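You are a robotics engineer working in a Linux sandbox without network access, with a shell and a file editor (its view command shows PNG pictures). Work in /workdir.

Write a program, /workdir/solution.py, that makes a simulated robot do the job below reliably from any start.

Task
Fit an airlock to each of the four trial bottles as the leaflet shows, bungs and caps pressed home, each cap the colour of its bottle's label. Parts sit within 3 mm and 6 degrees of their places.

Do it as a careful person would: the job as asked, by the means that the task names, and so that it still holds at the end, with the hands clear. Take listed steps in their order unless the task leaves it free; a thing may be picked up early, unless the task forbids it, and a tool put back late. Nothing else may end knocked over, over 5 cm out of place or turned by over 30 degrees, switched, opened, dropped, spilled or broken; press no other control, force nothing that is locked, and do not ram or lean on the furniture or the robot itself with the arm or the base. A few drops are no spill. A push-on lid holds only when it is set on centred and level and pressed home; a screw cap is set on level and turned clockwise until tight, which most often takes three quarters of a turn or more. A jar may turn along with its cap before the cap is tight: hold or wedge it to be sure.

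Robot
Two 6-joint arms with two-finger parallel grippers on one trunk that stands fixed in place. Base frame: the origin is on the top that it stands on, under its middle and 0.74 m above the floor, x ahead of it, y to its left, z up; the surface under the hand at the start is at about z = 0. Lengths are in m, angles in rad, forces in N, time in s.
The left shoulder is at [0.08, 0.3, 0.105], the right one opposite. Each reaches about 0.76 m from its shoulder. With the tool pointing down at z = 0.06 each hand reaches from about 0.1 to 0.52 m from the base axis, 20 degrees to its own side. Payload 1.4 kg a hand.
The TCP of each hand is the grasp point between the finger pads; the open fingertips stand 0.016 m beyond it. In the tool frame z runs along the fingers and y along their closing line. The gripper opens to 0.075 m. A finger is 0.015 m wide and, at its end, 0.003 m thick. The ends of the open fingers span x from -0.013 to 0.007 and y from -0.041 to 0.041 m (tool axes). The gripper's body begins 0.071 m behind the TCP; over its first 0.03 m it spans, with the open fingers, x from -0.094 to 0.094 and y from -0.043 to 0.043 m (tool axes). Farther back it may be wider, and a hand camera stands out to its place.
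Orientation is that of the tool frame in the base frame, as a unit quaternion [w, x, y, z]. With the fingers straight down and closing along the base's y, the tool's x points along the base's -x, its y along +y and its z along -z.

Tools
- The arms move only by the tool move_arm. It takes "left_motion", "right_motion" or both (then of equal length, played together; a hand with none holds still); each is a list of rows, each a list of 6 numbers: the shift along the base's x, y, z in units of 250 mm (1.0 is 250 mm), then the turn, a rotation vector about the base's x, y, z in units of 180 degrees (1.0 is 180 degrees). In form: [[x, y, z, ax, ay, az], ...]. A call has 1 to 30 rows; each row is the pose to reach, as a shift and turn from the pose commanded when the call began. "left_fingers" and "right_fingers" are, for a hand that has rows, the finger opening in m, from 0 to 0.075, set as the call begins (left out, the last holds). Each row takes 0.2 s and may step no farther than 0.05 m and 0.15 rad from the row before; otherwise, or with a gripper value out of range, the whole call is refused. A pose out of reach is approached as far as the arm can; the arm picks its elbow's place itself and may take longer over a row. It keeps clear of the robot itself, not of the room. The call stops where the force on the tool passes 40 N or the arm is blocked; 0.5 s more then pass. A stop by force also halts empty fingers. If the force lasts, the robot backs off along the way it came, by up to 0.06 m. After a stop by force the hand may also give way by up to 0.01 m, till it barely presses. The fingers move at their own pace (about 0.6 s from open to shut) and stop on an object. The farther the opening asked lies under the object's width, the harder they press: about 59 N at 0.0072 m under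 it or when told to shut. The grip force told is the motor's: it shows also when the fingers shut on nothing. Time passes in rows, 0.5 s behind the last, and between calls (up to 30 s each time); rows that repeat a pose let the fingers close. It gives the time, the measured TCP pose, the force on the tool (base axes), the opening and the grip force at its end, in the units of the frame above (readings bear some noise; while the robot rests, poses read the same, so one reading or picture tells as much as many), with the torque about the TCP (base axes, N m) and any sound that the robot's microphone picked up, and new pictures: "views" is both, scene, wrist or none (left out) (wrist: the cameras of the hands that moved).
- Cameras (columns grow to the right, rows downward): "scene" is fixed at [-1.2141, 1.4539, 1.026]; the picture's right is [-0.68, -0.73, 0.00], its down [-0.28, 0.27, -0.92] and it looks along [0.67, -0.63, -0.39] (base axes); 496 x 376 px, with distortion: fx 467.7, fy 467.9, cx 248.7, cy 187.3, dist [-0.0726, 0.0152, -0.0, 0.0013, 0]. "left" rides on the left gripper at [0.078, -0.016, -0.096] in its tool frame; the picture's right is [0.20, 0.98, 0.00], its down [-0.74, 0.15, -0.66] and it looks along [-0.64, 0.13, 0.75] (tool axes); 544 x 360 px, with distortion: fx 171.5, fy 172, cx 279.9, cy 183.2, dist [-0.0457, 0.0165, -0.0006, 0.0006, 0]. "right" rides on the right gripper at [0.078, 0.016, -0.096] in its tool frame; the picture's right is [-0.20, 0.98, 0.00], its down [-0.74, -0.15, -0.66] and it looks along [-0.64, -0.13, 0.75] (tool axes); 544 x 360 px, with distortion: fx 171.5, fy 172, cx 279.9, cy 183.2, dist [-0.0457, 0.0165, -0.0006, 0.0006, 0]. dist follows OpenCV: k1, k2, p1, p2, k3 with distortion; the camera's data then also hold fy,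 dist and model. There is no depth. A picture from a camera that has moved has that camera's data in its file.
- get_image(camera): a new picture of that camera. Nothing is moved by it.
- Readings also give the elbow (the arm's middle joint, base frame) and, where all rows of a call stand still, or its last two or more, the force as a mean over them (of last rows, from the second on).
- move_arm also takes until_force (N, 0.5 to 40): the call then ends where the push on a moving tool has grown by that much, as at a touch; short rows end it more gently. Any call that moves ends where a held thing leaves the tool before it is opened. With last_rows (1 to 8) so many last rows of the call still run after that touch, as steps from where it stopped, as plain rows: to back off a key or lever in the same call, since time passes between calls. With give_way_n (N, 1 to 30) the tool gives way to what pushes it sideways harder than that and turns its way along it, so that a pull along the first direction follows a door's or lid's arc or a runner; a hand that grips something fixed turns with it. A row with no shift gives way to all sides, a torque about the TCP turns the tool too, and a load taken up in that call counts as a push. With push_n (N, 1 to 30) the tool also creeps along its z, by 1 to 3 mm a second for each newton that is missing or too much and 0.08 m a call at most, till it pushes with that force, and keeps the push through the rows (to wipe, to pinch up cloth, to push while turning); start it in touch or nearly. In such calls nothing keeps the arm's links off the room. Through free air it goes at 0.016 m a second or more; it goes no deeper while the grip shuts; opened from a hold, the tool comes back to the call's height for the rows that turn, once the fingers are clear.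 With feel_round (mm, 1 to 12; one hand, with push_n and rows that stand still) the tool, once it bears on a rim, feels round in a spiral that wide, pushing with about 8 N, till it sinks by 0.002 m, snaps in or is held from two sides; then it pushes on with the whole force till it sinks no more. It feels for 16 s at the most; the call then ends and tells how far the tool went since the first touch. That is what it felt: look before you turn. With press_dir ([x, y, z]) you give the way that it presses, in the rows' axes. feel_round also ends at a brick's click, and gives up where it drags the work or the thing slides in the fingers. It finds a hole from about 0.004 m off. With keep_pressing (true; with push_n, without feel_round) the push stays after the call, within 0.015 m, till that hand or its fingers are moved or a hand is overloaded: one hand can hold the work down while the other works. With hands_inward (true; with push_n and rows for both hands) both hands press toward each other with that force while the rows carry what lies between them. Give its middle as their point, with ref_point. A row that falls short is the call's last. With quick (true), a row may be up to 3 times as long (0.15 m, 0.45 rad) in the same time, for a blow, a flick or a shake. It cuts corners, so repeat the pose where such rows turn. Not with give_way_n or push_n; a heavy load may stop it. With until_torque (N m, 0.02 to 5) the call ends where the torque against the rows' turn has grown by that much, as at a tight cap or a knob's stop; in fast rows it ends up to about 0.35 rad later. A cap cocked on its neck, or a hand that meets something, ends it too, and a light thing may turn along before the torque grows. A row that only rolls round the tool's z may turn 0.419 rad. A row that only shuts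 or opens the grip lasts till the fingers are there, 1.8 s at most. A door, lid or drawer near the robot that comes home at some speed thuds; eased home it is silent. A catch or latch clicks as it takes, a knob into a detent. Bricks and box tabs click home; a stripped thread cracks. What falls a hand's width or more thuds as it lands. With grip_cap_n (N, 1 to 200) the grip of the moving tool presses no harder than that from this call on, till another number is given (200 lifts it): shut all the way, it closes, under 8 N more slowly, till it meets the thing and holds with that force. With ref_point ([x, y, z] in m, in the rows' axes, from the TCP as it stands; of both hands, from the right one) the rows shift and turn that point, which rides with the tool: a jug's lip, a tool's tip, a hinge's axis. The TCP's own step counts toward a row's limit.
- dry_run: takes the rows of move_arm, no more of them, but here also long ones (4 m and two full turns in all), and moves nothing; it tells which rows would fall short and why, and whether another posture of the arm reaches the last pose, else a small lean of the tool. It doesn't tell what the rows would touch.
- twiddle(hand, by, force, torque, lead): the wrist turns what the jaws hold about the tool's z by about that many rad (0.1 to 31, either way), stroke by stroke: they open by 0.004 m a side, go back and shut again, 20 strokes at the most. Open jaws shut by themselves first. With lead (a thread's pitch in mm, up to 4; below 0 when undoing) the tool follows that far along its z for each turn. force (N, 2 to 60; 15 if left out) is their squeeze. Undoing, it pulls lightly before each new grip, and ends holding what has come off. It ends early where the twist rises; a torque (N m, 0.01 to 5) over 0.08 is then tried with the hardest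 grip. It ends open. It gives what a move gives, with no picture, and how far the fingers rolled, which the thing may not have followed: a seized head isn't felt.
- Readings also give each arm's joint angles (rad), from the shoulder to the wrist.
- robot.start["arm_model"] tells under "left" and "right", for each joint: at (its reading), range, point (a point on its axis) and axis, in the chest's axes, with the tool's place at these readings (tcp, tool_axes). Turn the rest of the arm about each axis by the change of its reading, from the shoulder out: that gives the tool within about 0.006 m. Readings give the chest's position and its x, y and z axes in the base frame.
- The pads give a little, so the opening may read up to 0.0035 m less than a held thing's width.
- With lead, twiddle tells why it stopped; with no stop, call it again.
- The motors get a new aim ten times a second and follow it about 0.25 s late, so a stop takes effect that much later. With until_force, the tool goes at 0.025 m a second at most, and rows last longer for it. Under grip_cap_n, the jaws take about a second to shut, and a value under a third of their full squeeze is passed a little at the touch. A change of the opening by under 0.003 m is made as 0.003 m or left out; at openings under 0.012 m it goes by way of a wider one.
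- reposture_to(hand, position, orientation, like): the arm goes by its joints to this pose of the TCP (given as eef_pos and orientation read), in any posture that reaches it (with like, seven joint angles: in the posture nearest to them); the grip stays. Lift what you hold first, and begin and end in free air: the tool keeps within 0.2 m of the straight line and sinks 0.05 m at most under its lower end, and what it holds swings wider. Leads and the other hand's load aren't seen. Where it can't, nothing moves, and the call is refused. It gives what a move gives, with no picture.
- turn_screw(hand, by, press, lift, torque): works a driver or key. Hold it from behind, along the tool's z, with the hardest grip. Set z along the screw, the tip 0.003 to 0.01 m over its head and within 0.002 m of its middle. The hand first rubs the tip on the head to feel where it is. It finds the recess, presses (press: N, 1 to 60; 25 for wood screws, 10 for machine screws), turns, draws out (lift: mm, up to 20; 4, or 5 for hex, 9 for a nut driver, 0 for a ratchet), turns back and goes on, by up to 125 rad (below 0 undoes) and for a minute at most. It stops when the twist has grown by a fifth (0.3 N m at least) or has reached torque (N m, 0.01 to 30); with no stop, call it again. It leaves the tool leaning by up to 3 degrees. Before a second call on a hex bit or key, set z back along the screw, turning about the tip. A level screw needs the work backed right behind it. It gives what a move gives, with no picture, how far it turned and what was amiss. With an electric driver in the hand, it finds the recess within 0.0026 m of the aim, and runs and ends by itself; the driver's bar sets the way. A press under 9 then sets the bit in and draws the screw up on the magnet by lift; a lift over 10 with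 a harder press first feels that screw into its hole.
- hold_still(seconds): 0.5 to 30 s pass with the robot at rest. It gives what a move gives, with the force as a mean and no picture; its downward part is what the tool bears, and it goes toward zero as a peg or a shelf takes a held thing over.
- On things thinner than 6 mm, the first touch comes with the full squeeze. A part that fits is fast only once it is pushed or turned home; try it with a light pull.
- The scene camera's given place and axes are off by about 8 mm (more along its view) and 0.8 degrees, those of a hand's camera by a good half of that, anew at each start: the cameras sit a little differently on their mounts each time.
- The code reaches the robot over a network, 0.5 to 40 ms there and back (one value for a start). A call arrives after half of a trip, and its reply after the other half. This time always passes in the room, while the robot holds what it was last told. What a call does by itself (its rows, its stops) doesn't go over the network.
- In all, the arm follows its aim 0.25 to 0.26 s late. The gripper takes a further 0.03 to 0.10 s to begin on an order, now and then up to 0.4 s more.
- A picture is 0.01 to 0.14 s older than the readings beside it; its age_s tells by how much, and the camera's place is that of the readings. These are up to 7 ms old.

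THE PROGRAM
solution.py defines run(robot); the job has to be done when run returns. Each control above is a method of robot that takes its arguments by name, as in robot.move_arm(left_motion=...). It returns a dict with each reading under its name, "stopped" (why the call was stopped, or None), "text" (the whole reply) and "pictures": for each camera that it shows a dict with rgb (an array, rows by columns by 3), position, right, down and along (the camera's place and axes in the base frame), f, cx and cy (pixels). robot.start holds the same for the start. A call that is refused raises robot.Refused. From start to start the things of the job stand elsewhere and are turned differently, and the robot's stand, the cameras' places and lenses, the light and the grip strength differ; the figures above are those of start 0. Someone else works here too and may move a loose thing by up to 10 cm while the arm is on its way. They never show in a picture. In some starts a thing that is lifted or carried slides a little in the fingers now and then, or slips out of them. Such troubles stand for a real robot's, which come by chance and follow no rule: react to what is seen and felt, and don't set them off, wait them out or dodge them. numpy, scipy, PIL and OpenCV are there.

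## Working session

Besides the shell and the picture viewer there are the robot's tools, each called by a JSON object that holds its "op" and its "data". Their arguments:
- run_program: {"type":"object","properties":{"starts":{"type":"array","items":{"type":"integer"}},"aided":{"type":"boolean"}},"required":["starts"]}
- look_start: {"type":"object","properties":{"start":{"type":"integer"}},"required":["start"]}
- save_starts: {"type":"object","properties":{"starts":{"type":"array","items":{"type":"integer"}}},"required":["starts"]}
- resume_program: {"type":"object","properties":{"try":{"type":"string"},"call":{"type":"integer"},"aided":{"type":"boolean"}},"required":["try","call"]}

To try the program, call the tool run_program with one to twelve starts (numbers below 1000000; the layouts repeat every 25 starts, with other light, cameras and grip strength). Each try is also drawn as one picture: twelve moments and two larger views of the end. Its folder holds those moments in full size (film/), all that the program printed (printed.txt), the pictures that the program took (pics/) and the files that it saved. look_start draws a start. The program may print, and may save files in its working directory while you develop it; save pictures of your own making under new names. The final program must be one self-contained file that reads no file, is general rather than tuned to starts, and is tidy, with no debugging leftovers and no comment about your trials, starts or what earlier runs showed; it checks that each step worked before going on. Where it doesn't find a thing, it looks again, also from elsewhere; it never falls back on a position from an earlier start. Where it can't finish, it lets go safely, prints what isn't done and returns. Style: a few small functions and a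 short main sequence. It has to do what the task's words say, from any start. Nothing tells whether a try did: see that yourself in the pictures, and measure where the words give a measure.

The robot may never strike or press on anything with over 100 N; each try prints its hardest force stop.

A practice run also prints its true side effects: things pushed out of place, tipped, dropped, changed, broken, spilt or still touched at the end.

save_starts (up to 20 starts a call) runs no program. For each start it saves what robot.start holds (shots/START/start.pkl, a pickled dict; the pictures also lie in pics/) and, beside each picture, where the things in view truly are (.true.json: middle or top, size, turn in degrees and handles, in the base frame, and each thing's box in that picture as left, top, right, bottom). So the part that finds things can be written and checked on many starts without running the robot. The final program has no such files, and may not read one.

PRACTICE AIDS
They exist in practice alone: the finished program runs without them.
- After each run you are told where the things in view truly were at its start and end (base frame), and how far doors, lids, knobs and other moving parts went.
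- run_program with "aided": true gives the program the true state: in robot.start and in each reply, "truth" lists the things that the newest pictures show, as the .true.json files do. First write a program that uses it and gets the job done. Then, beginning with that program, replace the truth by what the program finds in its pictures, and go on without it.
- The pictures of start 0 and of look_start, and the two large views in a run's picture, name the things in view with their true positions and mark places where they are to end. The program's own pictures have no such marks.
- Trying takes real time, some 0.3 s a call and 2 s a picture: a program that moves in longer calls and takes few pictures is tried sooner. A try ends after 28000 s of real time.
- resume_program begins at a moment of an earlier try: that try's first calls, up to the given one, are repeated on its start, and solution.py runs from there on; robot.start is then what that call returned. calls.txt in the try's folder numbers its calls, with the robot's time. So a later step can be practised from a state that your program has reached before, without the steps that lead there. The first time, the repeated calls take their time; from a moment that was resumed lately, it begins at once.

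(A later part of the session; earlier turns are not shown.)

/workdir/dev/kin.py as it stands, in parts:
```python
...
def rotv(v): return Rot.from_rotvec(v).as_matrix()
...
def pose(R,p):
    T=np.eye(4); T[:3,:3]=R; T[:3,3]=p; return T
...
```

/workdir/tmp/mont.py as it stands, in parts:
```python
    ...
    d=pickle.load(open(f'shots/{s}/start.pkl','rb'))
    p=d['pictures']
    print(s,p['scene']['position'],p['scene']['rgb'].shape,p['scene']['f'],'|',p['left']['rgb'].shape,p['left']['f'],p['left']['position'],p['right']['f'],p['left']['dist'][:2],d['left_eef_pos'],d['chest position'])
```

```bash
cd /workdir; ls runs/004_start2 runs/004_start2/pics | head -80 | tr '\n' ' '; head -60 runs/004_start2/printed.txt
cat > dev/view.py <<'E'
import sys,pickle,cv2,numpy as np,glob
def pics(run):
    log=pickle.load(open(f'{run}/log.pkl','rb'))
    out=[]
    for i,(n,kw,r) in enumerate(log):
        for c,p in (r.get('pictures') or {}).items(): out.append((i,c,p))
    return log,out
def montage(ims,cols,fn,labels=None,scale=1):
    ims=[cv2.resize(im,None,fx=scale,fy=scale,interpolation=cv2.INTER_CUBIC if scale>1 else cv2.INTER_AREA) if scale!=1 else im.copy() for im in ims]
    H=max(i.shape[0] for i in ims); W=max(i.shape[1] for i in ims)
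    rows=(len(ims)+cols-1)//cols
    M=np.zeros((rows*H,cols*W,3),np.uint8)
    for k,im in enumerate(ims):
        im=np.ascontiguousarray(im)
        if labels: cv2.putText(im,str(labels[k]),(3,14),0,0.5,(0,255,255),1)
        M[k//cols*H:k//cols*H+im.shape[0],k%cols*W:k%cols*W+im.shape[1]]=im
    cv2.imwrite(fn,M[...,::-1])
if __name__=='__main__':
    log,ps=pics(sys.argv[1]); sel=eval('np.r_['+sys.argv[2]+']'); sel=[k for k in sel if k<len(ps)]
    print(len(ps),'pictures')
    montage([ps[k][2]['rgb'] for k in sel],int(sys.argv[3]),'tmp/m.png',[f'{k} c{ps[k][0]} {ps[k][1]}' for k in sel],float(sys.argv[4]) if len(sys.argv)>4 else 1)
E
python3 dev/view.py runs/004_start2 3:15 3
```

```text
runs/004_start2: calls.txt film film.png log.pkl pics printed.txt solution.py  runs/004_start2/pics: 000_left.json 000_left.png 000_right.json 000_right.png 000_scene.json 000_scene.png 005_left.json 005_left.png 011_right.json 011_right.png 017_left.json 017_left.png 022_left.json 022_left.png 028_left.json 028_left.png 033_left.json 033_left.png 038_left.json 038_left.png 041_left.json 041_left.png 047_left.json 047_left.png 053_left.json 053_left.png 056_right.json 056_right.png 062_right.json 062_right.png 067_right.json 067_right.png 070_left.json 070_left.png 071_right.json 071_right.png 072_scene.json 072_scene.png 074_left.json 074_left.png 075_right.json 075_right.png 076_scene.json 076_scene.png 081_left.json 081_left.png 082_right.json 082_right.png 083_scene.json 083_scene.png 088_left.json 088_left.png 094_left.json 094_left.png 100_left.json 100_left.png 106_left.json 106_left.png 112_left.json 112_left.png left [0.4, 0.3, 0.2] 0 30 [-0.3 -0.8 -1.1] [ 0.06  0.57 -0.22] [2.5, -1.9, 2.9]
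   settle [ 0.  -1.   0.2] [ 0.11 -0.27  0.03]
   settle [-0.7  0.8  0.1] [ 0.11 -0.02  0.03]
   settle [-0.7  0.5  0.1] [ 0.19 -0.02  0.17]
right [0.4, -0.3, 0.2] 0 30 [ 1.   1.  -1.2] [-0.03  0.45  0.11] [2.2, 0.5, 1.8]
   settle [-0.7 -0.1  0.3] [ 0.11 -0.02  0.03]
   settle [ 0.  -0.9  0.7] [ 0.03 -0.27 -0.11]
   settle [0.  0.1 0.5] [ 0.14 -0.27 -0.08]
left [0.4, 0.2, 0.28] -25 45 [ 0.6  3.1 -4.8] [0.06 0.88 0.58] [-1.0, -0.1, -3.4]
   settle [-0.1 -2.4  1.2] [-0.08 -0.18 -0.27]
   settle [ 0.2 -0.9  1.5] [ 0.04 -0.36 -0.34]
   settle [-0.3 -0.7  1.5] [ 0.02 -0.31  0.03]
left [0.43, 0.08, 0.25] -20 45 [-1.5  2.7 -1. ] [0.19 0.33 0.11] [-2.4, 1.9, -2.1]
   settle [ 0.8 -1.   0. ] [ 0.11 -0.07 -0.16]
   settle [ 0.6 -1.1  0.2] [ 0.22 -0.05 -0.1 ]
   settle [ 0.9 -0.8 -0.4] [-0.18  0.02 -0.02]
left [0.47, 0.05, 0.22] -20 45 [-1.5  3.4 -1.4] [0.22 0.21 0.01] [-1.5, 2.2, -2.1]
   settle [ 1.2 -2.   1.8] [ 0.03 -0.16 -0.3 ]
   settle [ 1.2 -1.1 -1.4] [ 0.09 -0.02  0.22]
   settle [ 0.4 -0.4 -1.4] [-0.06  0.11  0.02]
left [0.33, 0.08, 0.26] -45 45 [ 2.6  0.4 -0.4] [ 0.08 -0.24  0.68] [-1.0, -0.1, -1.8]
   settle [-1.3  0.3 -2.1] [0.47 0.4  0.04]
   settle [-1.  -0.4  0.2] [-0.28  0.15 -0.32]
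   settle [-1.6 -1.3  0.4] [-0.15  0.05 -0.42]
left [0.3, 0.07, 0.2] -45 45 [0.9 0.  0. ] [0.05 0.06 0.08] [0.6, 0.3, 1.0]
   settle [-0.4 -0.2 -0.9] [ 0.13  0.14 -0.03]
   settle [-0.4 -0.1 -0.5] [ 0.09  0.05 -0.02]
left [0.3, 0.07, 0.2] -10 45 [-0.2  0.3 -1.2] [-0.2   0.03 -0.02] [-0.2, 2.1, -1.1]
   settle [0.2 0.2 0.1] [0.17 0.04 0.01]
left [0.3, -0.01, 0.2] -30 45 [ 0.7  3.9 -1.1] [0.01 0.14 0.4 ] [-1.4, 2.2, -1.1]
   settle [-0.8 -2.9  0.6] [-0.07 -0.04 -0.14]
   settle [-0.1 -2.1  0.6] [-0.    0.05 -0.25]
   settle [-0.1  0.5 -0.8] [ 0.2   0.15 -0.05]
left [0.33, 0.15, 0.26] -45 45 [ 0.8 -1.6 -2.6] [-0.11 -0.1   0.31] [0.5, -0.8, -0.2]
   settle [-0.9  0.9  0.8] [ 0.03  0.07 -0.15]
   settle [-1.   0.7  0.8] [ 0.03  0.07 -0.15]
   settle [-0.9  0.2  1.1] [ 0.07 -0.11 -0.14]
right [0.33, -0.12, 0.3] 45 45 [-0.2 -2.1 -0.1] [ 0.18 -0.02 -0.55] [-1.3, -0.8, -3.2]
   settle [ 0.4  0.4 -0.1] [-0.07 -0.11  0.14]
right [0.33, -0.05, 0.34] 60 70 [ 1.7 -2.5 -0.5] [-0.34  0.08 -0.44] [0.8, 0.4, -0.3]
   settle [-0.2  1.1  0.1] [ 0.18  0.12 -0.1 ]
   settle [-1.1  1.3 -1. ] [0.09 0.13 0.5 ]
   settle [ 0.2  0.2 -0.9] [-0.01 -0.06 -0.08]
right [0.35, -0.02, 0.34] 70 70 [-1.2 -0.4 -1.6] [-0.04 -0.11 -0.57] [-0.3, -0.1, -1.1]
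   settle [ 0.6 -0.3  1.3] [ 0.03 -0.24  0.45]
   settle [0.  0.1 1.1] [0.05 0.24 0.19]
   settle [0.1 0.1 0.6] [0.05 0.24 0.19]
left [0.36, 0.17, 0.3] 0 45 [-0.1  0.2 -0.5] [ 0.09  0.08 -0.21] [-1.6, 2.1, -2.6]
left [0.36, 0.2, 0.3] 0 70 [-0.1 -0.1 -0.1] [-0.13  0.52  0.19] [1.5, -1.7, 2.6]
left [0.36, 0.2, 0.3] -60 60 [-1.2 -0.1 -1. ] [0.32 0.07 0.31] [-1.3, -1.7, -2.0]
   settle [ 0.5 -0.5  0.2] [0.08 0.14 0.02]
   settle [0.7 0.6 1.2] [-0.31 -0.36 -0.33]
   settle [0.7 0.7 0.1] [-0.32  0.07  0.1 ]
left [0.36, 0.33, 0.16] 0 10 [-1.  -1.7  0.5] [-0.28 -0.44 -0.71] [-3.2, -0.3, -2.0]
   settle [ 0.9  0.3 -1. ] [0.23 0.36 0.02]
   settle [ 0.8  0.4 -0.8] [0.1  0.24 0.12]
   settle [-0.4 -0.8  0.7] [0.22 0.02 0.13]
left [0.36, 0.33, 0.11] 0 -20 [-1.7  0.8 18.5] [ -0.03 -11.85   0.47] [-2.3, -0.3, -0.9]
   settle [-1.   1.5 15.5] [-1.00e-02 -1.14e+01  5.90e-01]
   settle [-0.7  1.1 13.7] [ -0.17 -11.05   0.38]
30 pictures
```

View /workdir/tmp/m.png

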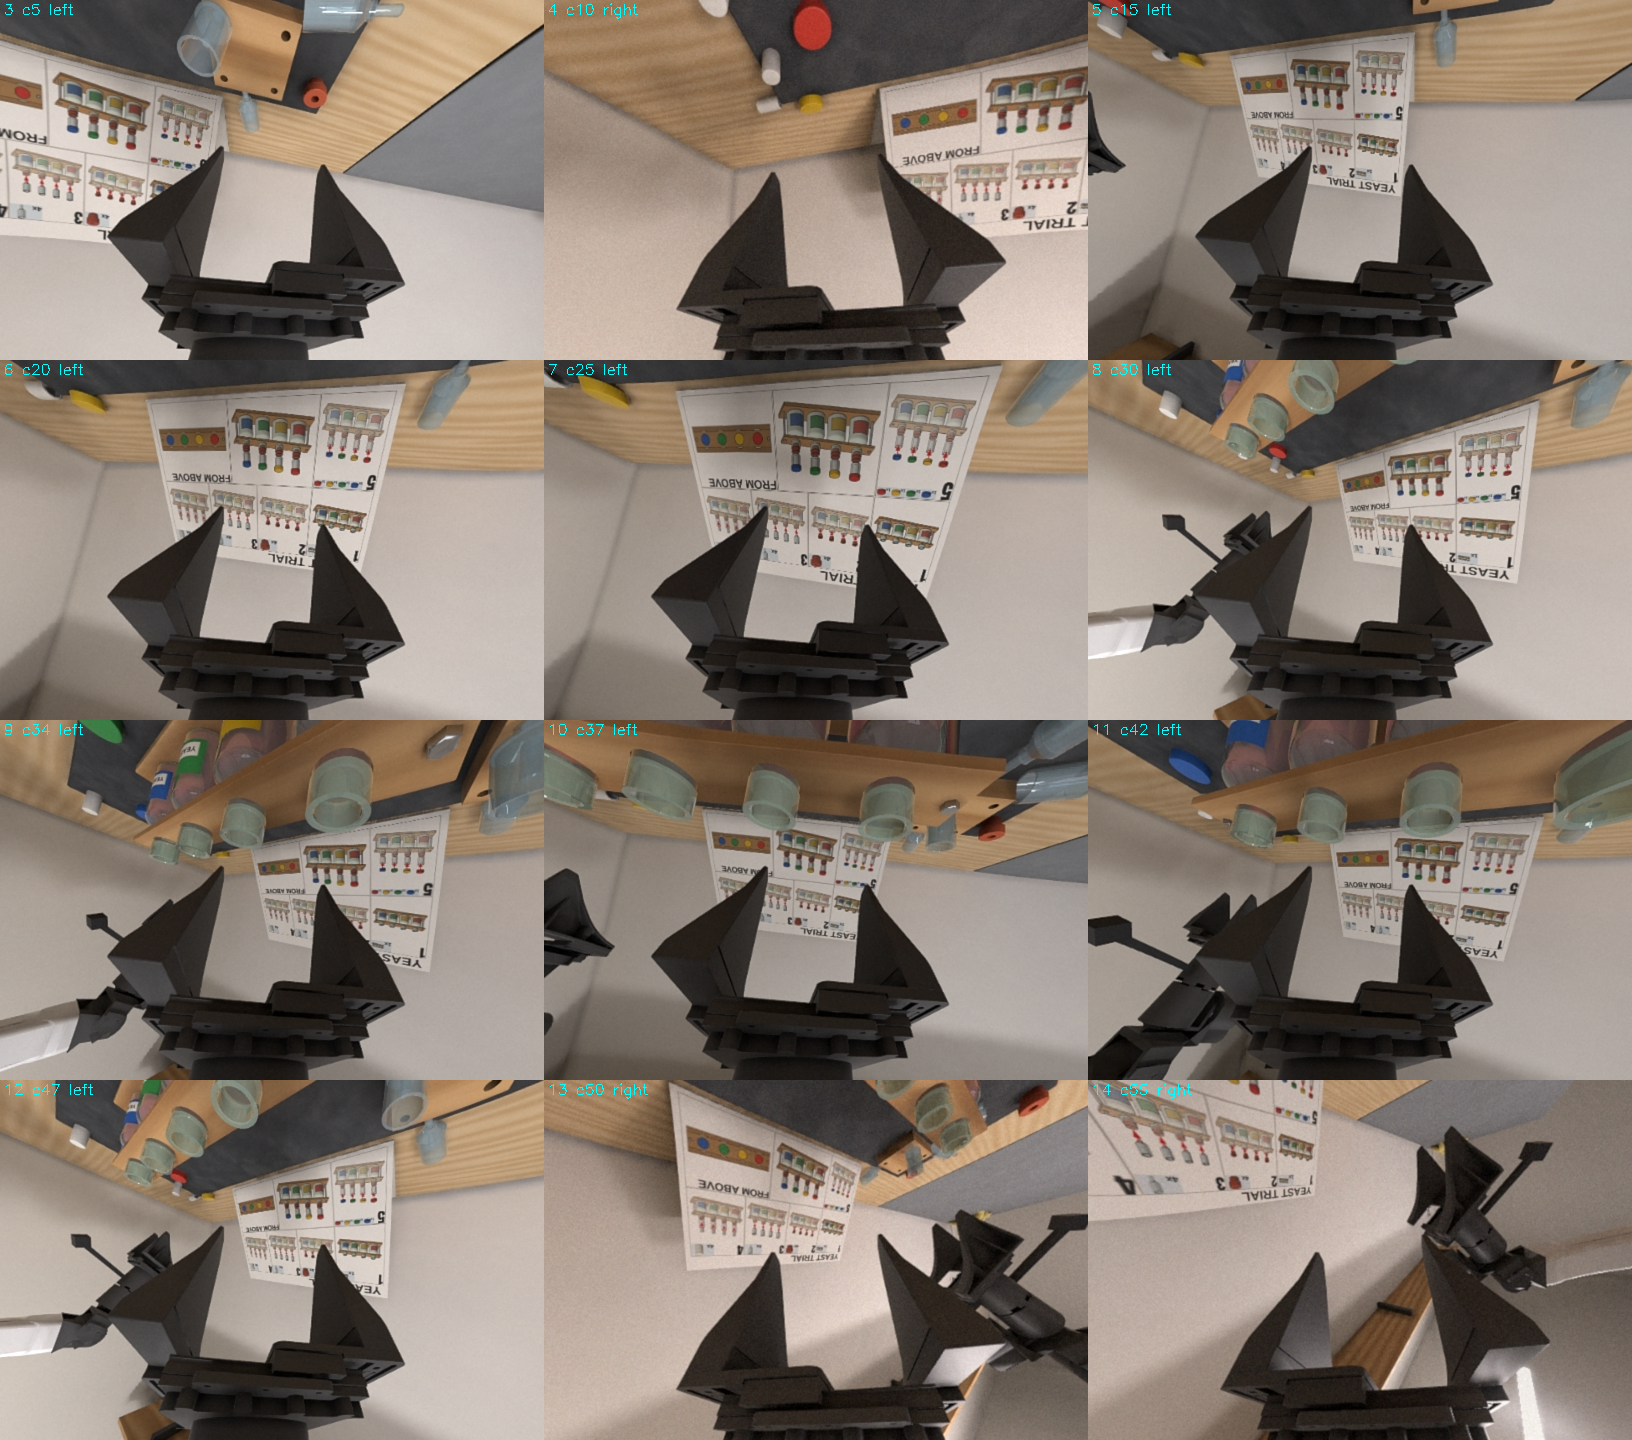

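```bash
cd /workdir; python3 dev/view.py runs/004_start2 17,20,23,25,26,27,28,29,24 3; python3 -c "
import sys; sys.path.insert(0,'dev')
from view import *
log,ps=pics('runs/004_start2')
a=ps[7][2]['rgb'][0:250,120:460][::-1,::-1]
montage([a],1,'tmp/a.png',scale=4)
"
```

```text
30 pictures
```

View /workdir/tmp/m.png

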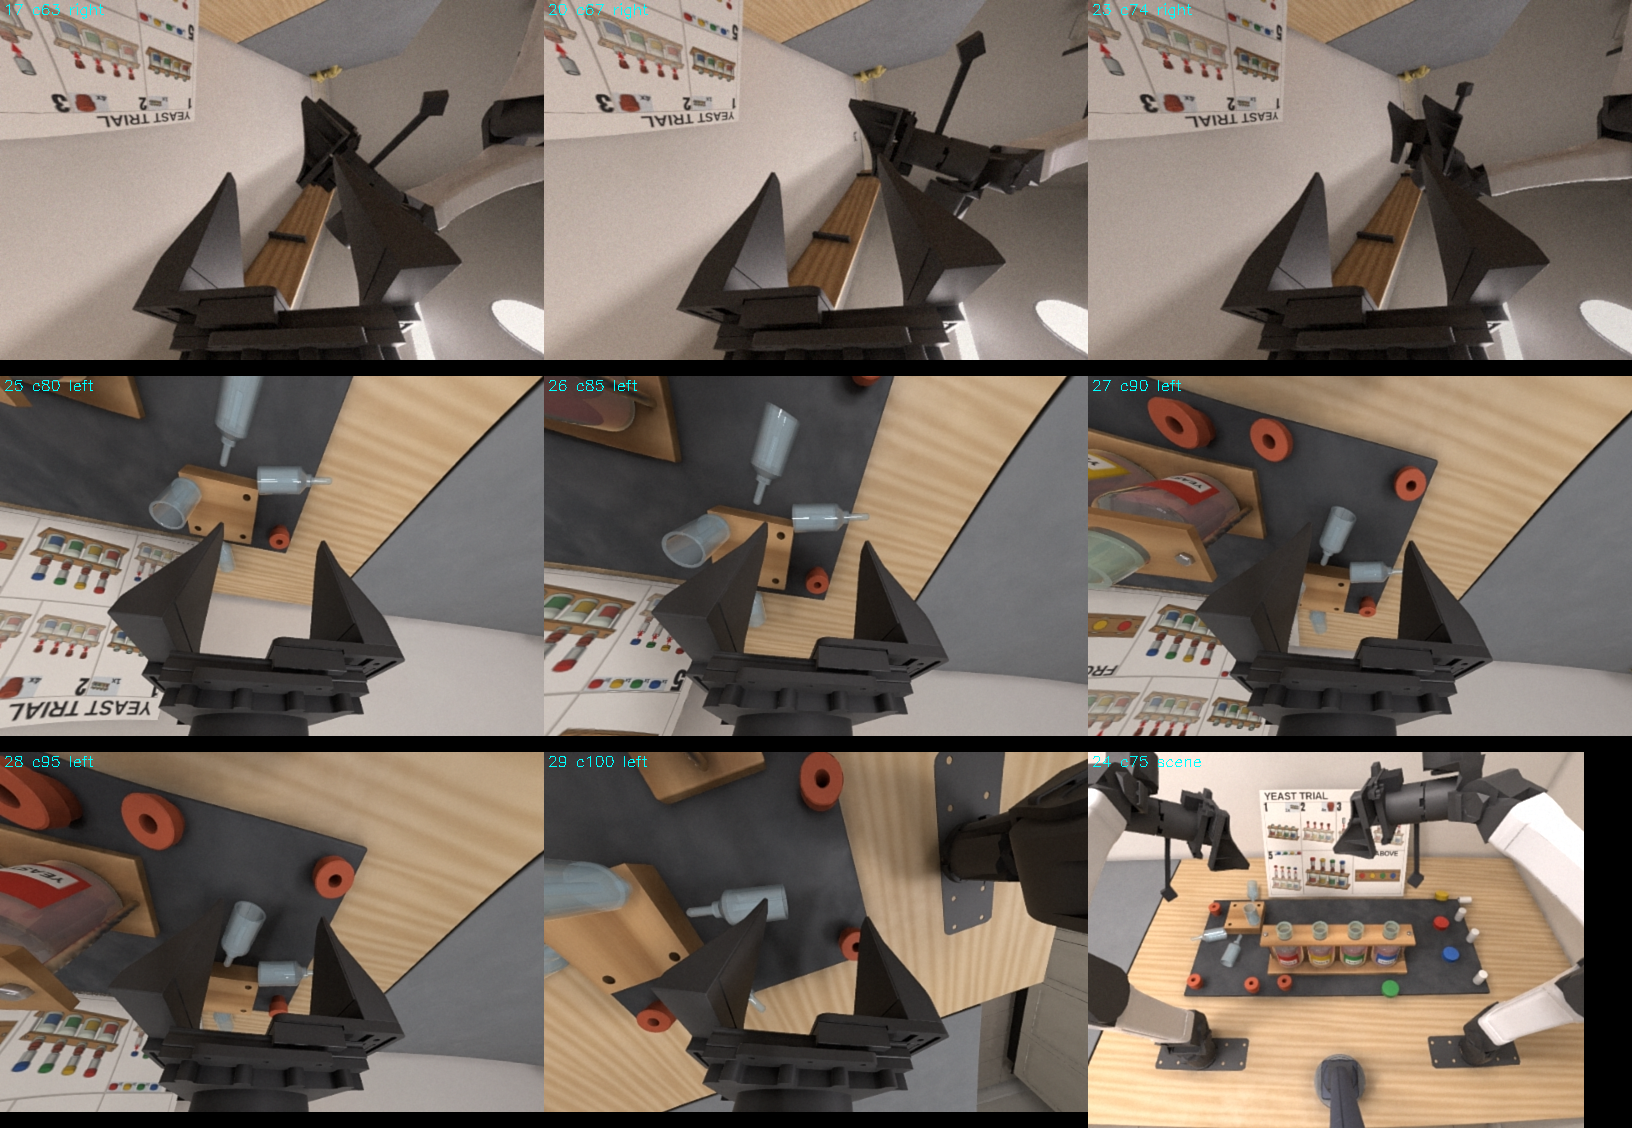

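View /workdir/tmp/a.png

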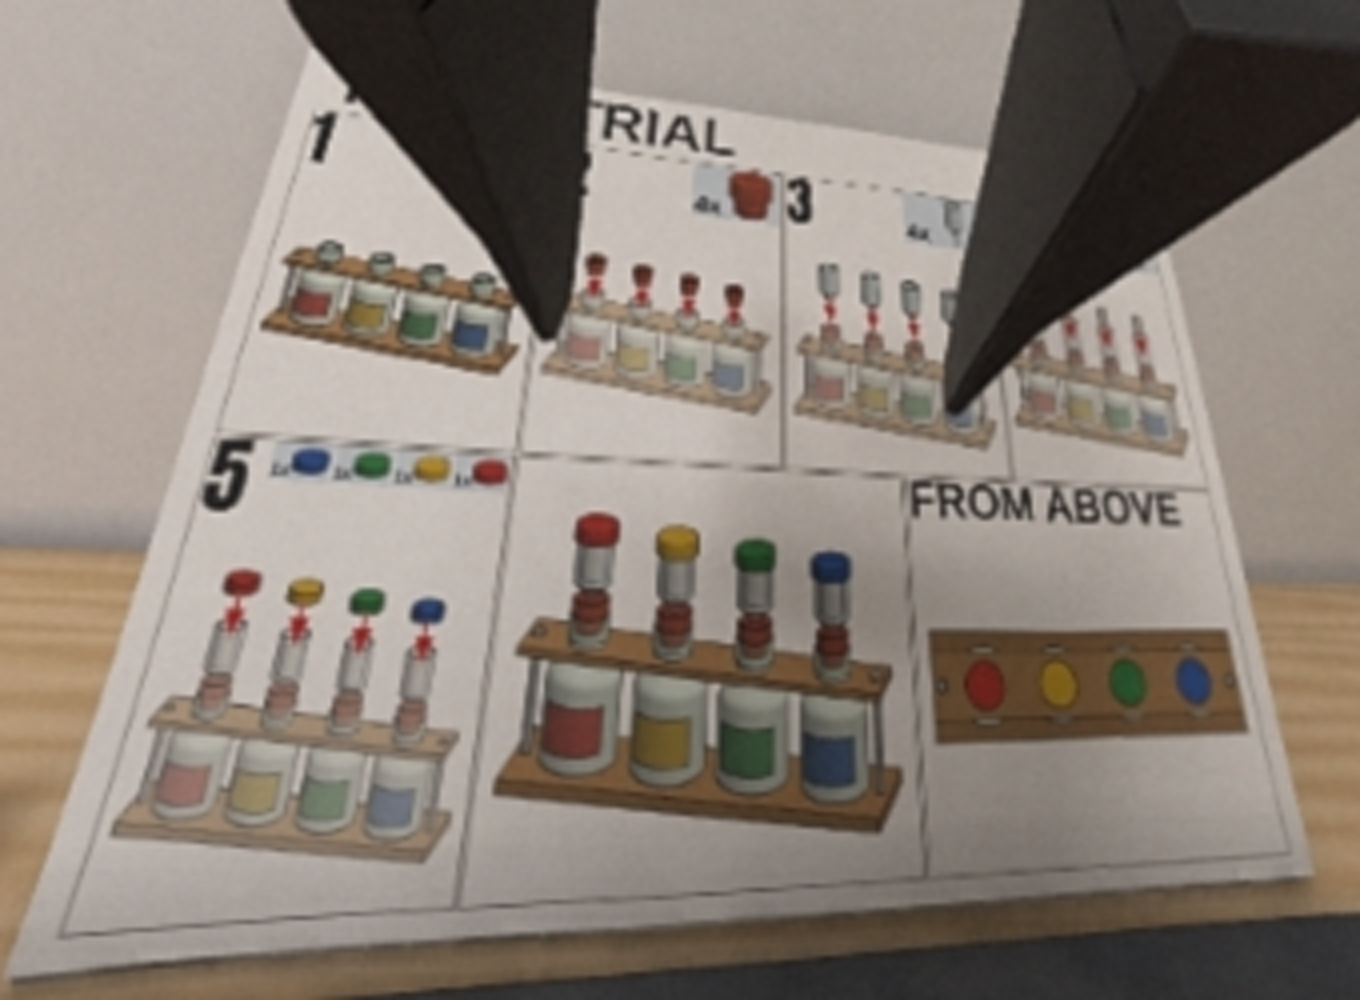

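```bash
cd /workdir; python3 -c "
import sys; sys.path.insert(0,'dev')
from view import *
log,ps=pics('runs/004_start2')
for k in (26,28):
  i,c,p=ps[k]
  print({a:b for a,b in p.items() if a!='rgb'})
  t=log[i][2]['truth']
  print(type(t), t.keys() if isinstance(t,dict) else len(t))
  for x in (t if isinstance(t,list) else t.items()): print(x)
  break
crops=[ps[26][2]['rgb'][10:210,100:340],ps[28][2]['rgb'][0:200,0:240],ps[29][2]['rgb'][0:200,110:350],ps[9][2]['rgb'][0:200,200:440]]
montage(crops,2,'tmp/a.png',scale=3)
"; cat runs/004_start2/pics/094_left.json; ls runs/004_start2/film
```

```text
{'position': array([0.2972, 0.3133, 0.2308]), 'right': array([-0.207 ,  0.9777,  0.0351]), 'down': array([0.833 , 0.1574, 0.5304]), 'along': array([ 0.5131,  0.139 , -0.847 ]), 'f': 171.5, 'cx': 279.9, 'cy': 183.2, 'fy': 172.0, 'dist': array([-0.0457,  0.0165, -0.0006,  0.0006,  0.    ]), 'model': 'radial', 'age_s': 0.033}
<class 'list'> 16
{'name': 'airlock body', 'centre': [0.395, 0.225, 0.056], 'size': [0.034, 0.034, 0.092], 'yaw': -90.0, 'tilt': 0, 'foot_top_z': [0.01, 0.102]}
{'name': 'inner cup', 'centre': [0.357, -0.373, 0.028], 'size': [0.022, 0.022, 0.038], 'yaw': 55.0, 'tilt': 0, 'foot_top_z': [0.009, 0.047]}
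{'name': 'airlock body', 'centre': [0.362, 0.352, 0.026], 'size': [0.034, 0.034, 0.092], 'yaw': 14.0, 'tilt': 90, 'foot_top_z': [0.006, 0.046]}
{'name': 'inner cup', 'centre': [0.506, -0.399, 0.01], 'size': [0.022, 0.022, 0.038], 'yaw': 179.0, 'tilt': 89, 'foot_top_z': [-0.004, 0.025]}
{'name': 'airlock body', 'centre': [0.32, 0.272, 0.026], 'size': [0.034, 0.034, 0.092], 'yaw': 77.0, 'tilt': 90, 'foot_top_z': [0.009, 0.044]}
{'name': 'inner cup', 'centre': [0.228, -0.354, 0.028], 'size': [0.022, 0.022, 0.038], 'yaw': -77.0, 'tilt': 0, 'foot_top_z': [0.009, 0.047]}
{'name': 'airlock body', 'centre': [0.529, 0.258, 0.017], 'size': [0.034, 0.034, 0.092], 'yaw': -78.0, 'tilt': 90, 'foot_top_z': [-0.007, 0.041]}
{'name': 'inner cup', 'centre': [0.433, -0.359, 0.028], 'size': [0.022, 0.022, 0.038], 'yaw': 91.0, 'tilt': 0, 'foot_top_z': [0.009, 0.047]}
{'name': 'bored bung', 'centre': [0.213, 0.205, 0.025], 'size': [0.033, 0.031, 0.031], 'yaw': 45.0, 'tilt': 0, 'foot_top_z': [0.009, 0.04]}
{'name': 'red airlock cap', 'centre': [0.409, -0.299, 0.017], 'size': [0.041, 0.041, 0.015], 'yaw': 176.0, 'tilt': 0, 'foot_top_z': [0.009, 0.024]}
{'name': 'bored bung', 'centre': [0.458, 0.354, 0.025], 'size': [0.033, 0.031, 0.031], 'yaw': -39.0, 'tilt': 0, 'foot_top_z': [0.009, 0.04]}
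{'name': 'yellow airlock cap', 'centre': [0.523, -0.329, 0.014], 'size': [0.041, 0.041, 0.015], 'yaw': 87.0, 'tilt': 20, 'foot_top_z': [0.0, 0.028]}
{'name': 'bored bung', 'centre': [0.219, 0.127, 0.025], 'size': [0.033, 0.031, 0.031], 'yaw': 179.0, 'tilt': 0, 'foot_top_z': [0.009, 0.04]}
{'name': 'green airlock cap', 'centre': [0.206, -0.127, 0.017], 'size': [0.041, 0.041, 0.015], 'yaw': 124.0, 'tilt': 0, 'foot_top_z': [0.009, 0.024]}
{'name': 'bored bung', 'centre': [0.222, 0.348, 0.025], 'size': [0.033, 0.031, 0.031], 'yaw': 47.0, 'tilt': 0, 'foot_top_z': [0.009, 0.04]}
{'name': 'blue airlock cap', 'centre': [0.303, -0.3, 0.017], 'size': [0.041, 0.041, 0.015], 'yaw': 17.0, 'tilt': 0, 'foot_top_z': [0.009, 0.024]}
{"position": [0.2972, 0.3133, 0.2308], "right": [-0.207, 0.9777, 0.0351], "down": [0.833, 0.1574, 0.5304], "along": [0.5131, 0.139, -0.847], "f": 171.5, "cx": 279.9, "cy": 183.2, "fy": 172.0, "dist": [-0.0457, 0.0165, -0.0006, 0.0006, 0], "model": "radial", "age_s": 0.033}00_0s.png
01_5s.png
02_16s.png
03_22s.png
04_32s.png
05_38s.png
06_44s.png
07_45s.png
08_56s.png
09_62s.png
10_73s.png
11_73s.png
```

View /workdir/tmp/a.png

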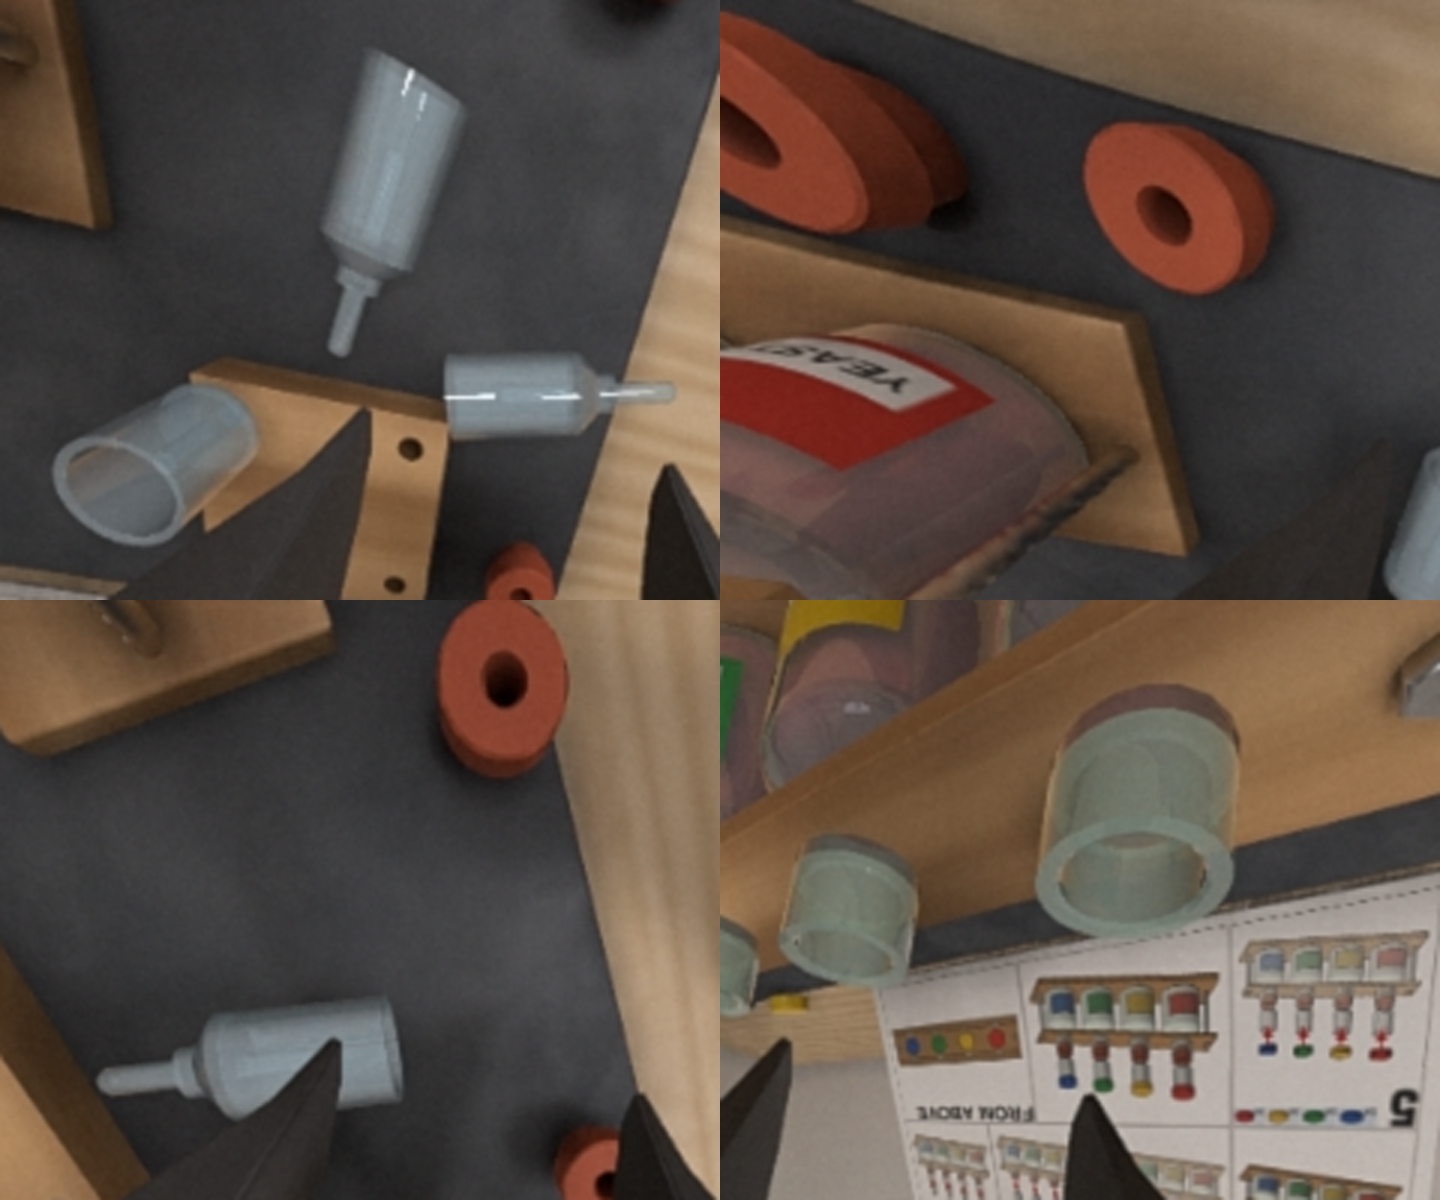

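View /workdir/runs/004_start2/film.png

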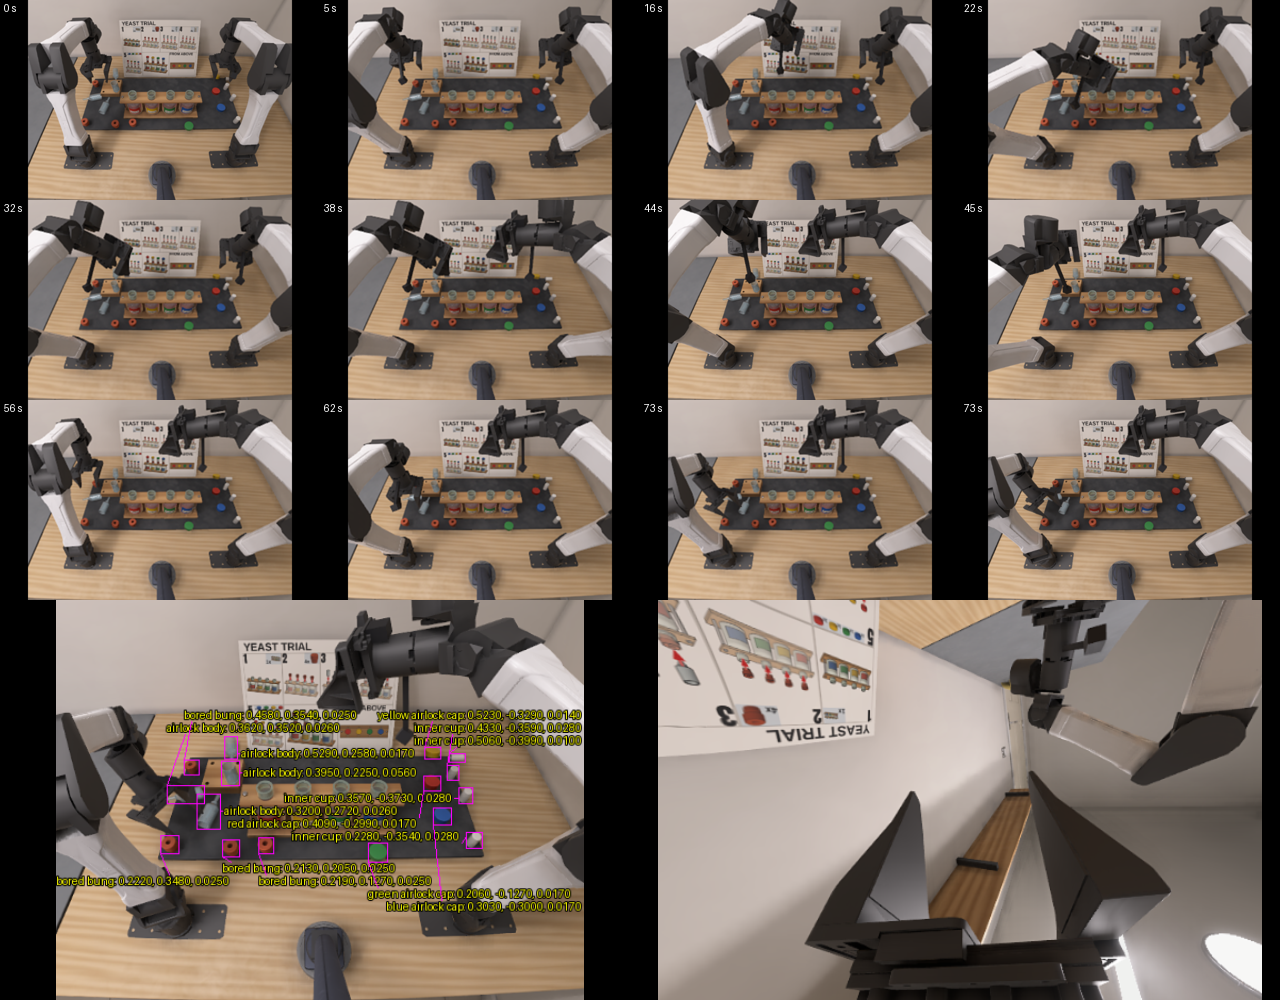

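```bash
cd /workdir; cat > dev/geo.py <<'E'
import numpy as np, cv2
from kin import *
def cam_pose(p):
    R=np.array([p['right'],p['down'],p['along']]).T
    u,_,vt=np.linalg.svd(R)
    return pose(u@vt,p['position'])
def proj(p,T,X):
    c=(np.asarray(X)-T[:3,3])@T[:3,:3]
    z=np.maximum(c[...,2],1e-3); x=c[...,0]/z; y=c[...,1]/z
    k1,k2,p1,p2,_=p['dist']; r2=np.minimum(x*x+y*y,6); g=1+k1*r2+k2*r2*r2
    return np.stack([p['f']*(x*g+2*p1*x*y+p2*(r2+2*x*x))+p['cx'],p['fy']*(y*g+p1*(r2+2*y*y)+2*p2*x*y)+p['cy']],-1)
def ray(p,T,uv):
    Kc=np.array([[p['f'],0,p['cx']],[0,p['fy'],p['cy']],[0,0,1]])
    n=cv2.undistortPointsIter(np.asarray(uv,float).reshape(-1,1,2),Kc,np.asarray(p['dist'],float),None,None,(3,30,1e-9))[:,0]
    d=np.c_[n,np.ones(len(n))]@T[:3,:3].T
    return d/np.linalg.norm(d,axis=1)[:,None]
def basis(a):
    u=np.cross(a,[1,0,0] if abs(a[0])<0.8 else [0,1,0]); u/=np.linalg.norm(u); return u,np.cross(a,u)
def ring(c,a,r,h,n=48):
    u,v=basis(a); t=np.arange(n)*2*np.pi/n
    return c+h*a+r*(np.cos(t)[:,None]*u+np.sin(t)[:,None]*v)
PROF={'body':[(3,-46),(4,-44),(4,-20),(7,-20),(7,-15),(17,-5),(17,46)],
      'bung':[(11,-15.5),(13,0),(16,0),(16,15.5)],'cup':[(11,-19),(10.5,19)],'cap':[(20.5,-7.5),(20.5,7.5)]}
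def kind(name): return name.split()[-1]
E
cat > tmp/ov.py <<'E'
import sys; sys.path.insert(0,'dev')
from geo import *; from view import *
log,ps=pics('runs/004_start2')
ims=[]
for k in [0,2,26,28,29,9]:
    i,c,p=ps[k]; T=cam_pose(p); im=p['rgb'].copy()
    for t in log[0][2]['truth']:
        cen=np.array(t['centre']); 
        if (cen-T[:3,3])@T[:3,2]<0.03: continue
        if t['tilt']<30 and kind(t['name']) in PROF:
            for r,h in PROF[kind(t['name'])]:
                cv2.polylines(im,[np.round(proj(p,T,ring(cen,np.array([0,0,1.]),r/1000,h/1000))*16).astype(np.int32)],True,(0,255,0),1,cv2.LINE_AA,4)
        else: cv2.circle(im,tuple(int(x) for x in proj(p,T,cen)),3,(255,0,255),-1)
    ims.append(im)
montage(ims,3,'tmp/a.png')
E
python3 tmp/ov.py
```

```text
(no output)
```

View /workdir/tmp/a.png

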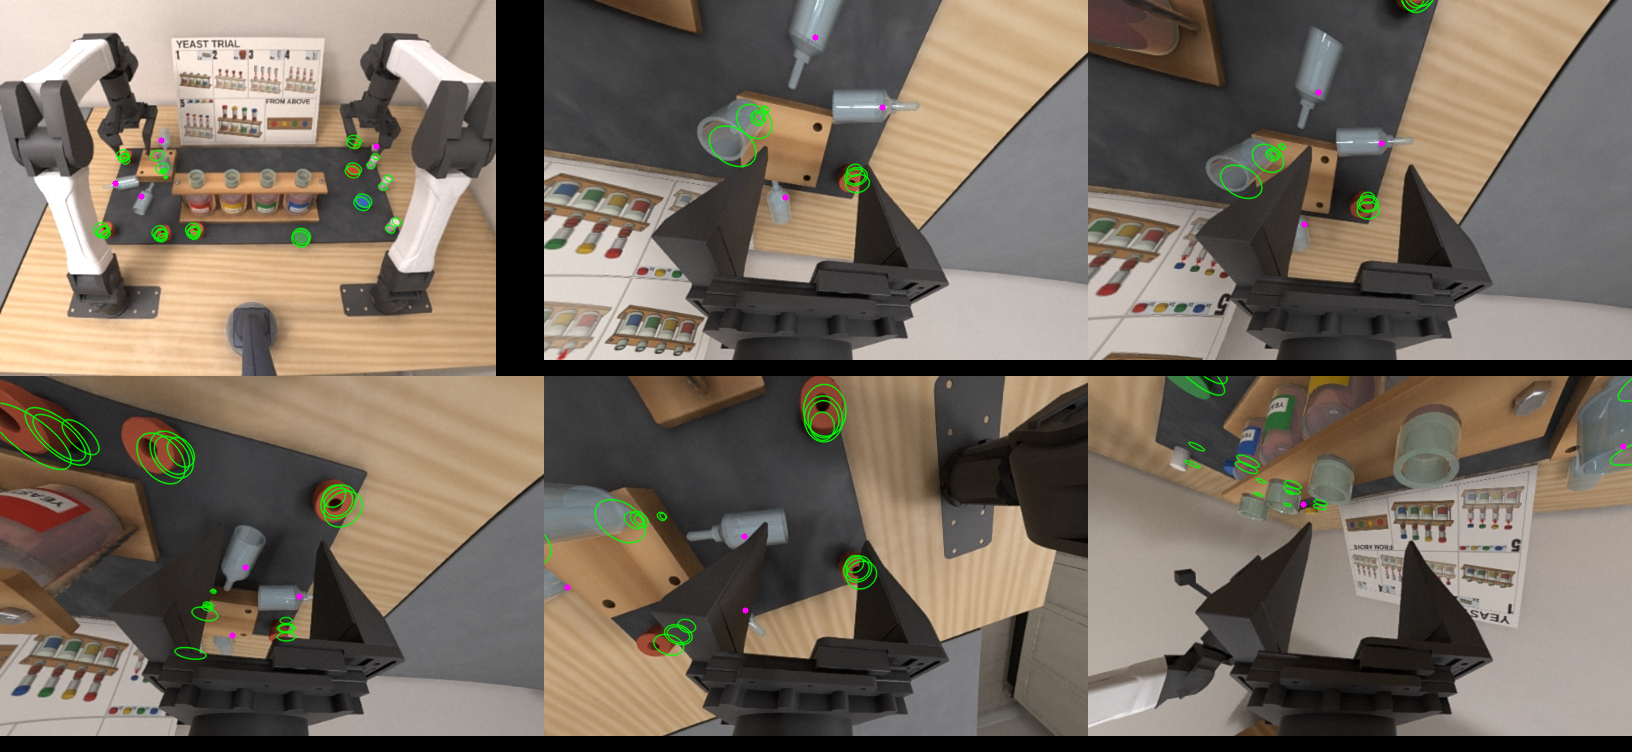

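```bash
cd /workdir; cat > dev/boxpnp.py <<'E'
from geo import *
import json,pickle
from scipy.optimize import least_squares
def perturb(T,x): return pose(rotv(x[3:])@T[:3,:3],T[:3,3]+x[:3])
def boxpnp(s,c):
    p=pickle.load(open(f'shots/{s}/start.pkl','rb'))['pictures'][c]; T=cam_pose(p)
    th=[t for t in json.load(open(f'shots/{s}/pics/000_{c}.true.json'))['things'] if 'box' in t and t['tilt']==0 and kind(t['name']) in PROF]
    pts=[np.vstack([ring(np.array(t['centre']),np.array([0,0,1.]),r/1000,h/1000) for r,h in PROF[kind(t['name'])]]) for t in th]
    def f(x):
        r=[]
        for t,X in zip(th,pts):
            uv=proj(p,perturb(T,x),X); r+=list(np.r_[uv.min(0),uv.max(0)]-t['box'])
        return np.r_[r,x[:3]/0.01,x[3:]/0.03]
    o=least_squares(f,np.zeros(6),loss='soft_l1',x_scale=0.01)
    return p,perturb(T,o.x),o
E
cat > tmp/t.py <<'E'
import sys; sys.path.insert(0,'dev')
from boxpnp import *
np.set_printoptions(precision=4,suppress=True,linewidth=150)
p,T,o=boxpnp(2,'scene'); print(o.x,o.fun[:-6].reshape(-1,4).round(1))
def bp(uv,z):
    d=ray(p,T,[(np.array(uv)+0.5)/5-0.5+[90,30]])[0]; return T[:3,3]+d*(z-T[2,3])/d[2]
for uv in [(531,722),(711,720),(889,719),(1067,718)]: print('neck',bp(uv,0.146))
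for z in (0.12,0.125):
  for uv in [(412,812),(1188,805),(1168,712),(425,716)]: print('top',bp(uv,z))
for uv in [(448,955),(1146,947)]: print('base',bp(uv,0.019))
for uv in [(182,593),(1200,587),(1200,1066),(200,1072)]: print('mat',bp(uv,0.009))
for uv in [(262,598),(432,598),(415,728),(232,730),(404,616),(260,712)]: print('block',bp(uv,0.036))
for s in list(range(30))+[50,51]:
    for c in ['scene','left','right']:
        for t in json.load(open(f'shots/{s}/pics/000_{c}.true.json'))['things']:
            if kind(t['name']) not in PROF and c=='scene': print(s,t)
E
python3 tmp/t.py
```

```text
[-0.0056  0.0104  0.0155 -0.0059  0.0032  0.0014] [[-0.2 -0.   0.3  4.4]
 [ 0.2  0.3  0.5 -0.2]
 [-0.4  0.2 -0.3  0. ]
 [-0.5  0.3  0.7  0.5]
 [ 0.7 -0.1 -0.4 -0.3]
 [ 0.2 -0.9  0.1 -0.4]
 [ 0.8  0.1 -0.4 -0. ]
 [-0.4 -0.4 -0.1  0.4]
 [ 0.2  0.1  0.   0.2]
 [-0.9  0.6  0.2 -0.8]
 [-0.3 -0.4  0.1 -0.3]]
neck [0.3009 0.1205 0.146 ]
neck [0.3014 0.0399 0.146 ]
neck [ 0.3014 -0.0397  0.146 ]
neck [ 0.3016 -0.1197  0.146 ]
top [0.2703 0.1752 0.12  ]
top [ 0.2716 -0.1756  0.12  ]
top [ 0.3253 -0.1753  0.12  ]
top [0.3253 0.1771 0.12  ]
top [0.2669 0.1736 0.125 ]
top [ 0.2682 -0.1738  0.125 ]
top [ 0.3214 -0.1735  0.125 ]
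top [0.3213 0.1755 0.125 ]
base [0.2523 0.1765 0.019 ]
base [ 0.2542 -0.175   0.019 ]
mat [0.5114 0.3793 0.009 ]
mat [ 0.5113 -0.2511  0.009 ]
mat [ 0.1935 -0.1946  0.009 ]
mat [0.1932 0.2933 0.009 ]
block [0.481  0.3141 0.036 ]
block [0.4796 0.2126 0.036 ]
block [0.3833 0.2084 0.036 ]
block [0.3829 0.3099 0.036 ]
block [0.4656 0.227  0.036 ]
block [0.3953 0.2969 0.036 ]
1 {'name': 'black work board', 'centre': [0.355, 0.05, 0.018], 'size': [0.76, 0.32, 0.036], 'yaw': -90.0, 'tilt': 0, 'foot_top_z': [0.0, 0.036], 'box': [179, 87, 426, 321]}
3 {'name': 'black work board', 'centre': [0.355, 0.05, 0.018], 'size': [0.76, 0.32, 0.036], 'yaw': -90.0, 'tilt': 0, 'foot_top_z': [0.0, 0.036], 'box': [127, 123, 371, 217]}
7 {'name': 'black work board', 'centre': [0.355, 0.05, 0.018], 'size': [0.76, 0.32, 0.036], 'yaw': -90.0, 'tilt': 0, 'foot_top_z': [0.0, 0.036], 'box': [162, 179, 379, 282]}
10 {'name': 'yeast trial stand', 'centre': [0.295, -0.05, 0.078], 'size': [0.35, 0.092, 0.137], 'yaw': -90.0, 'tilt': 0, 'foot_top_z': [0.009, 0.146], 'box': [199, 129, 289, 237]}
14 {'name': 'black work board', 'centre': [0.355, 0.05, 0.018], 'size': [0.76, 0.32, 0.036], 'yaw': -90.0, 'tilt': 0, 'foot_top_z': [0.0, 0.036], 'box': [117, 93, 331, 286]}
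16 {'name': 'black work board', 'centre': [0.355, 0.05, 0.018], 'size': [0.76, 0.32, 0.036], 'yaw': -90.0, 'tilt': 0, 'foot_top_z': [0.0, 0.036], 'box': [147, 79, 376, 258]}
19 {'name': 'yeast trial stand', 'centre': [0.295, -0.05, 0.078], 'size': [0.35, 0.092, 0.137], 'yaw': -90.0, 'tilt': 0, 'foot_top_z': [0.009, 0.146], 'box': [165, 137, 291, 196]}
21 {'name': 'yeast trial stand', 'centre': [0.245, -0.05, 0.078], 'size': [0.35, 0.092, 0.137], 'yaw': -90.0, 'tilt': 0, 'foot_top_z': [0.009, 0.146], 'box': [182, 120, 284, 220]}
22 {'name': 'black work board', 'centre': [0.355, 0.05, 0.018], 'size': [0.76, 0.32, 0.036], 'yaw': -90.0, 'tilt': 0, 'foot_top_z': [0.0, 0.036], 'box': [92, 74, 411, 310]}
26 {'name': 'black work board', 'centre': [0.355, 0.05, 0.018], 'size': [0.76, 0.32, 0.036], 'yaw': -90.0, 'tilt': 0, 'foot_top_z': [0.0, 0.036], 'box': [127, 134, 390, 244]}
28 {'name': 'black work board', 'centre': [0.355, 0.05, 0.018], 'size': [0.76, 0.32, 0.036], 'yaw': -90.0, 'tilt': 0, 'foot_top_z': [0.0, 0.036], 'box': [109, 139, 398, 249]}
29 {'name': 'yeast trial stand', 'centre': [0.295, -0.05, 0.078], 'size': [0.35, 0.092, 0.137], 'yaw': -90.0, 'tilt': 0, 'foot_top_z': [0.009, 0.146], 'box': [204, 133, 282, 240]}
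```

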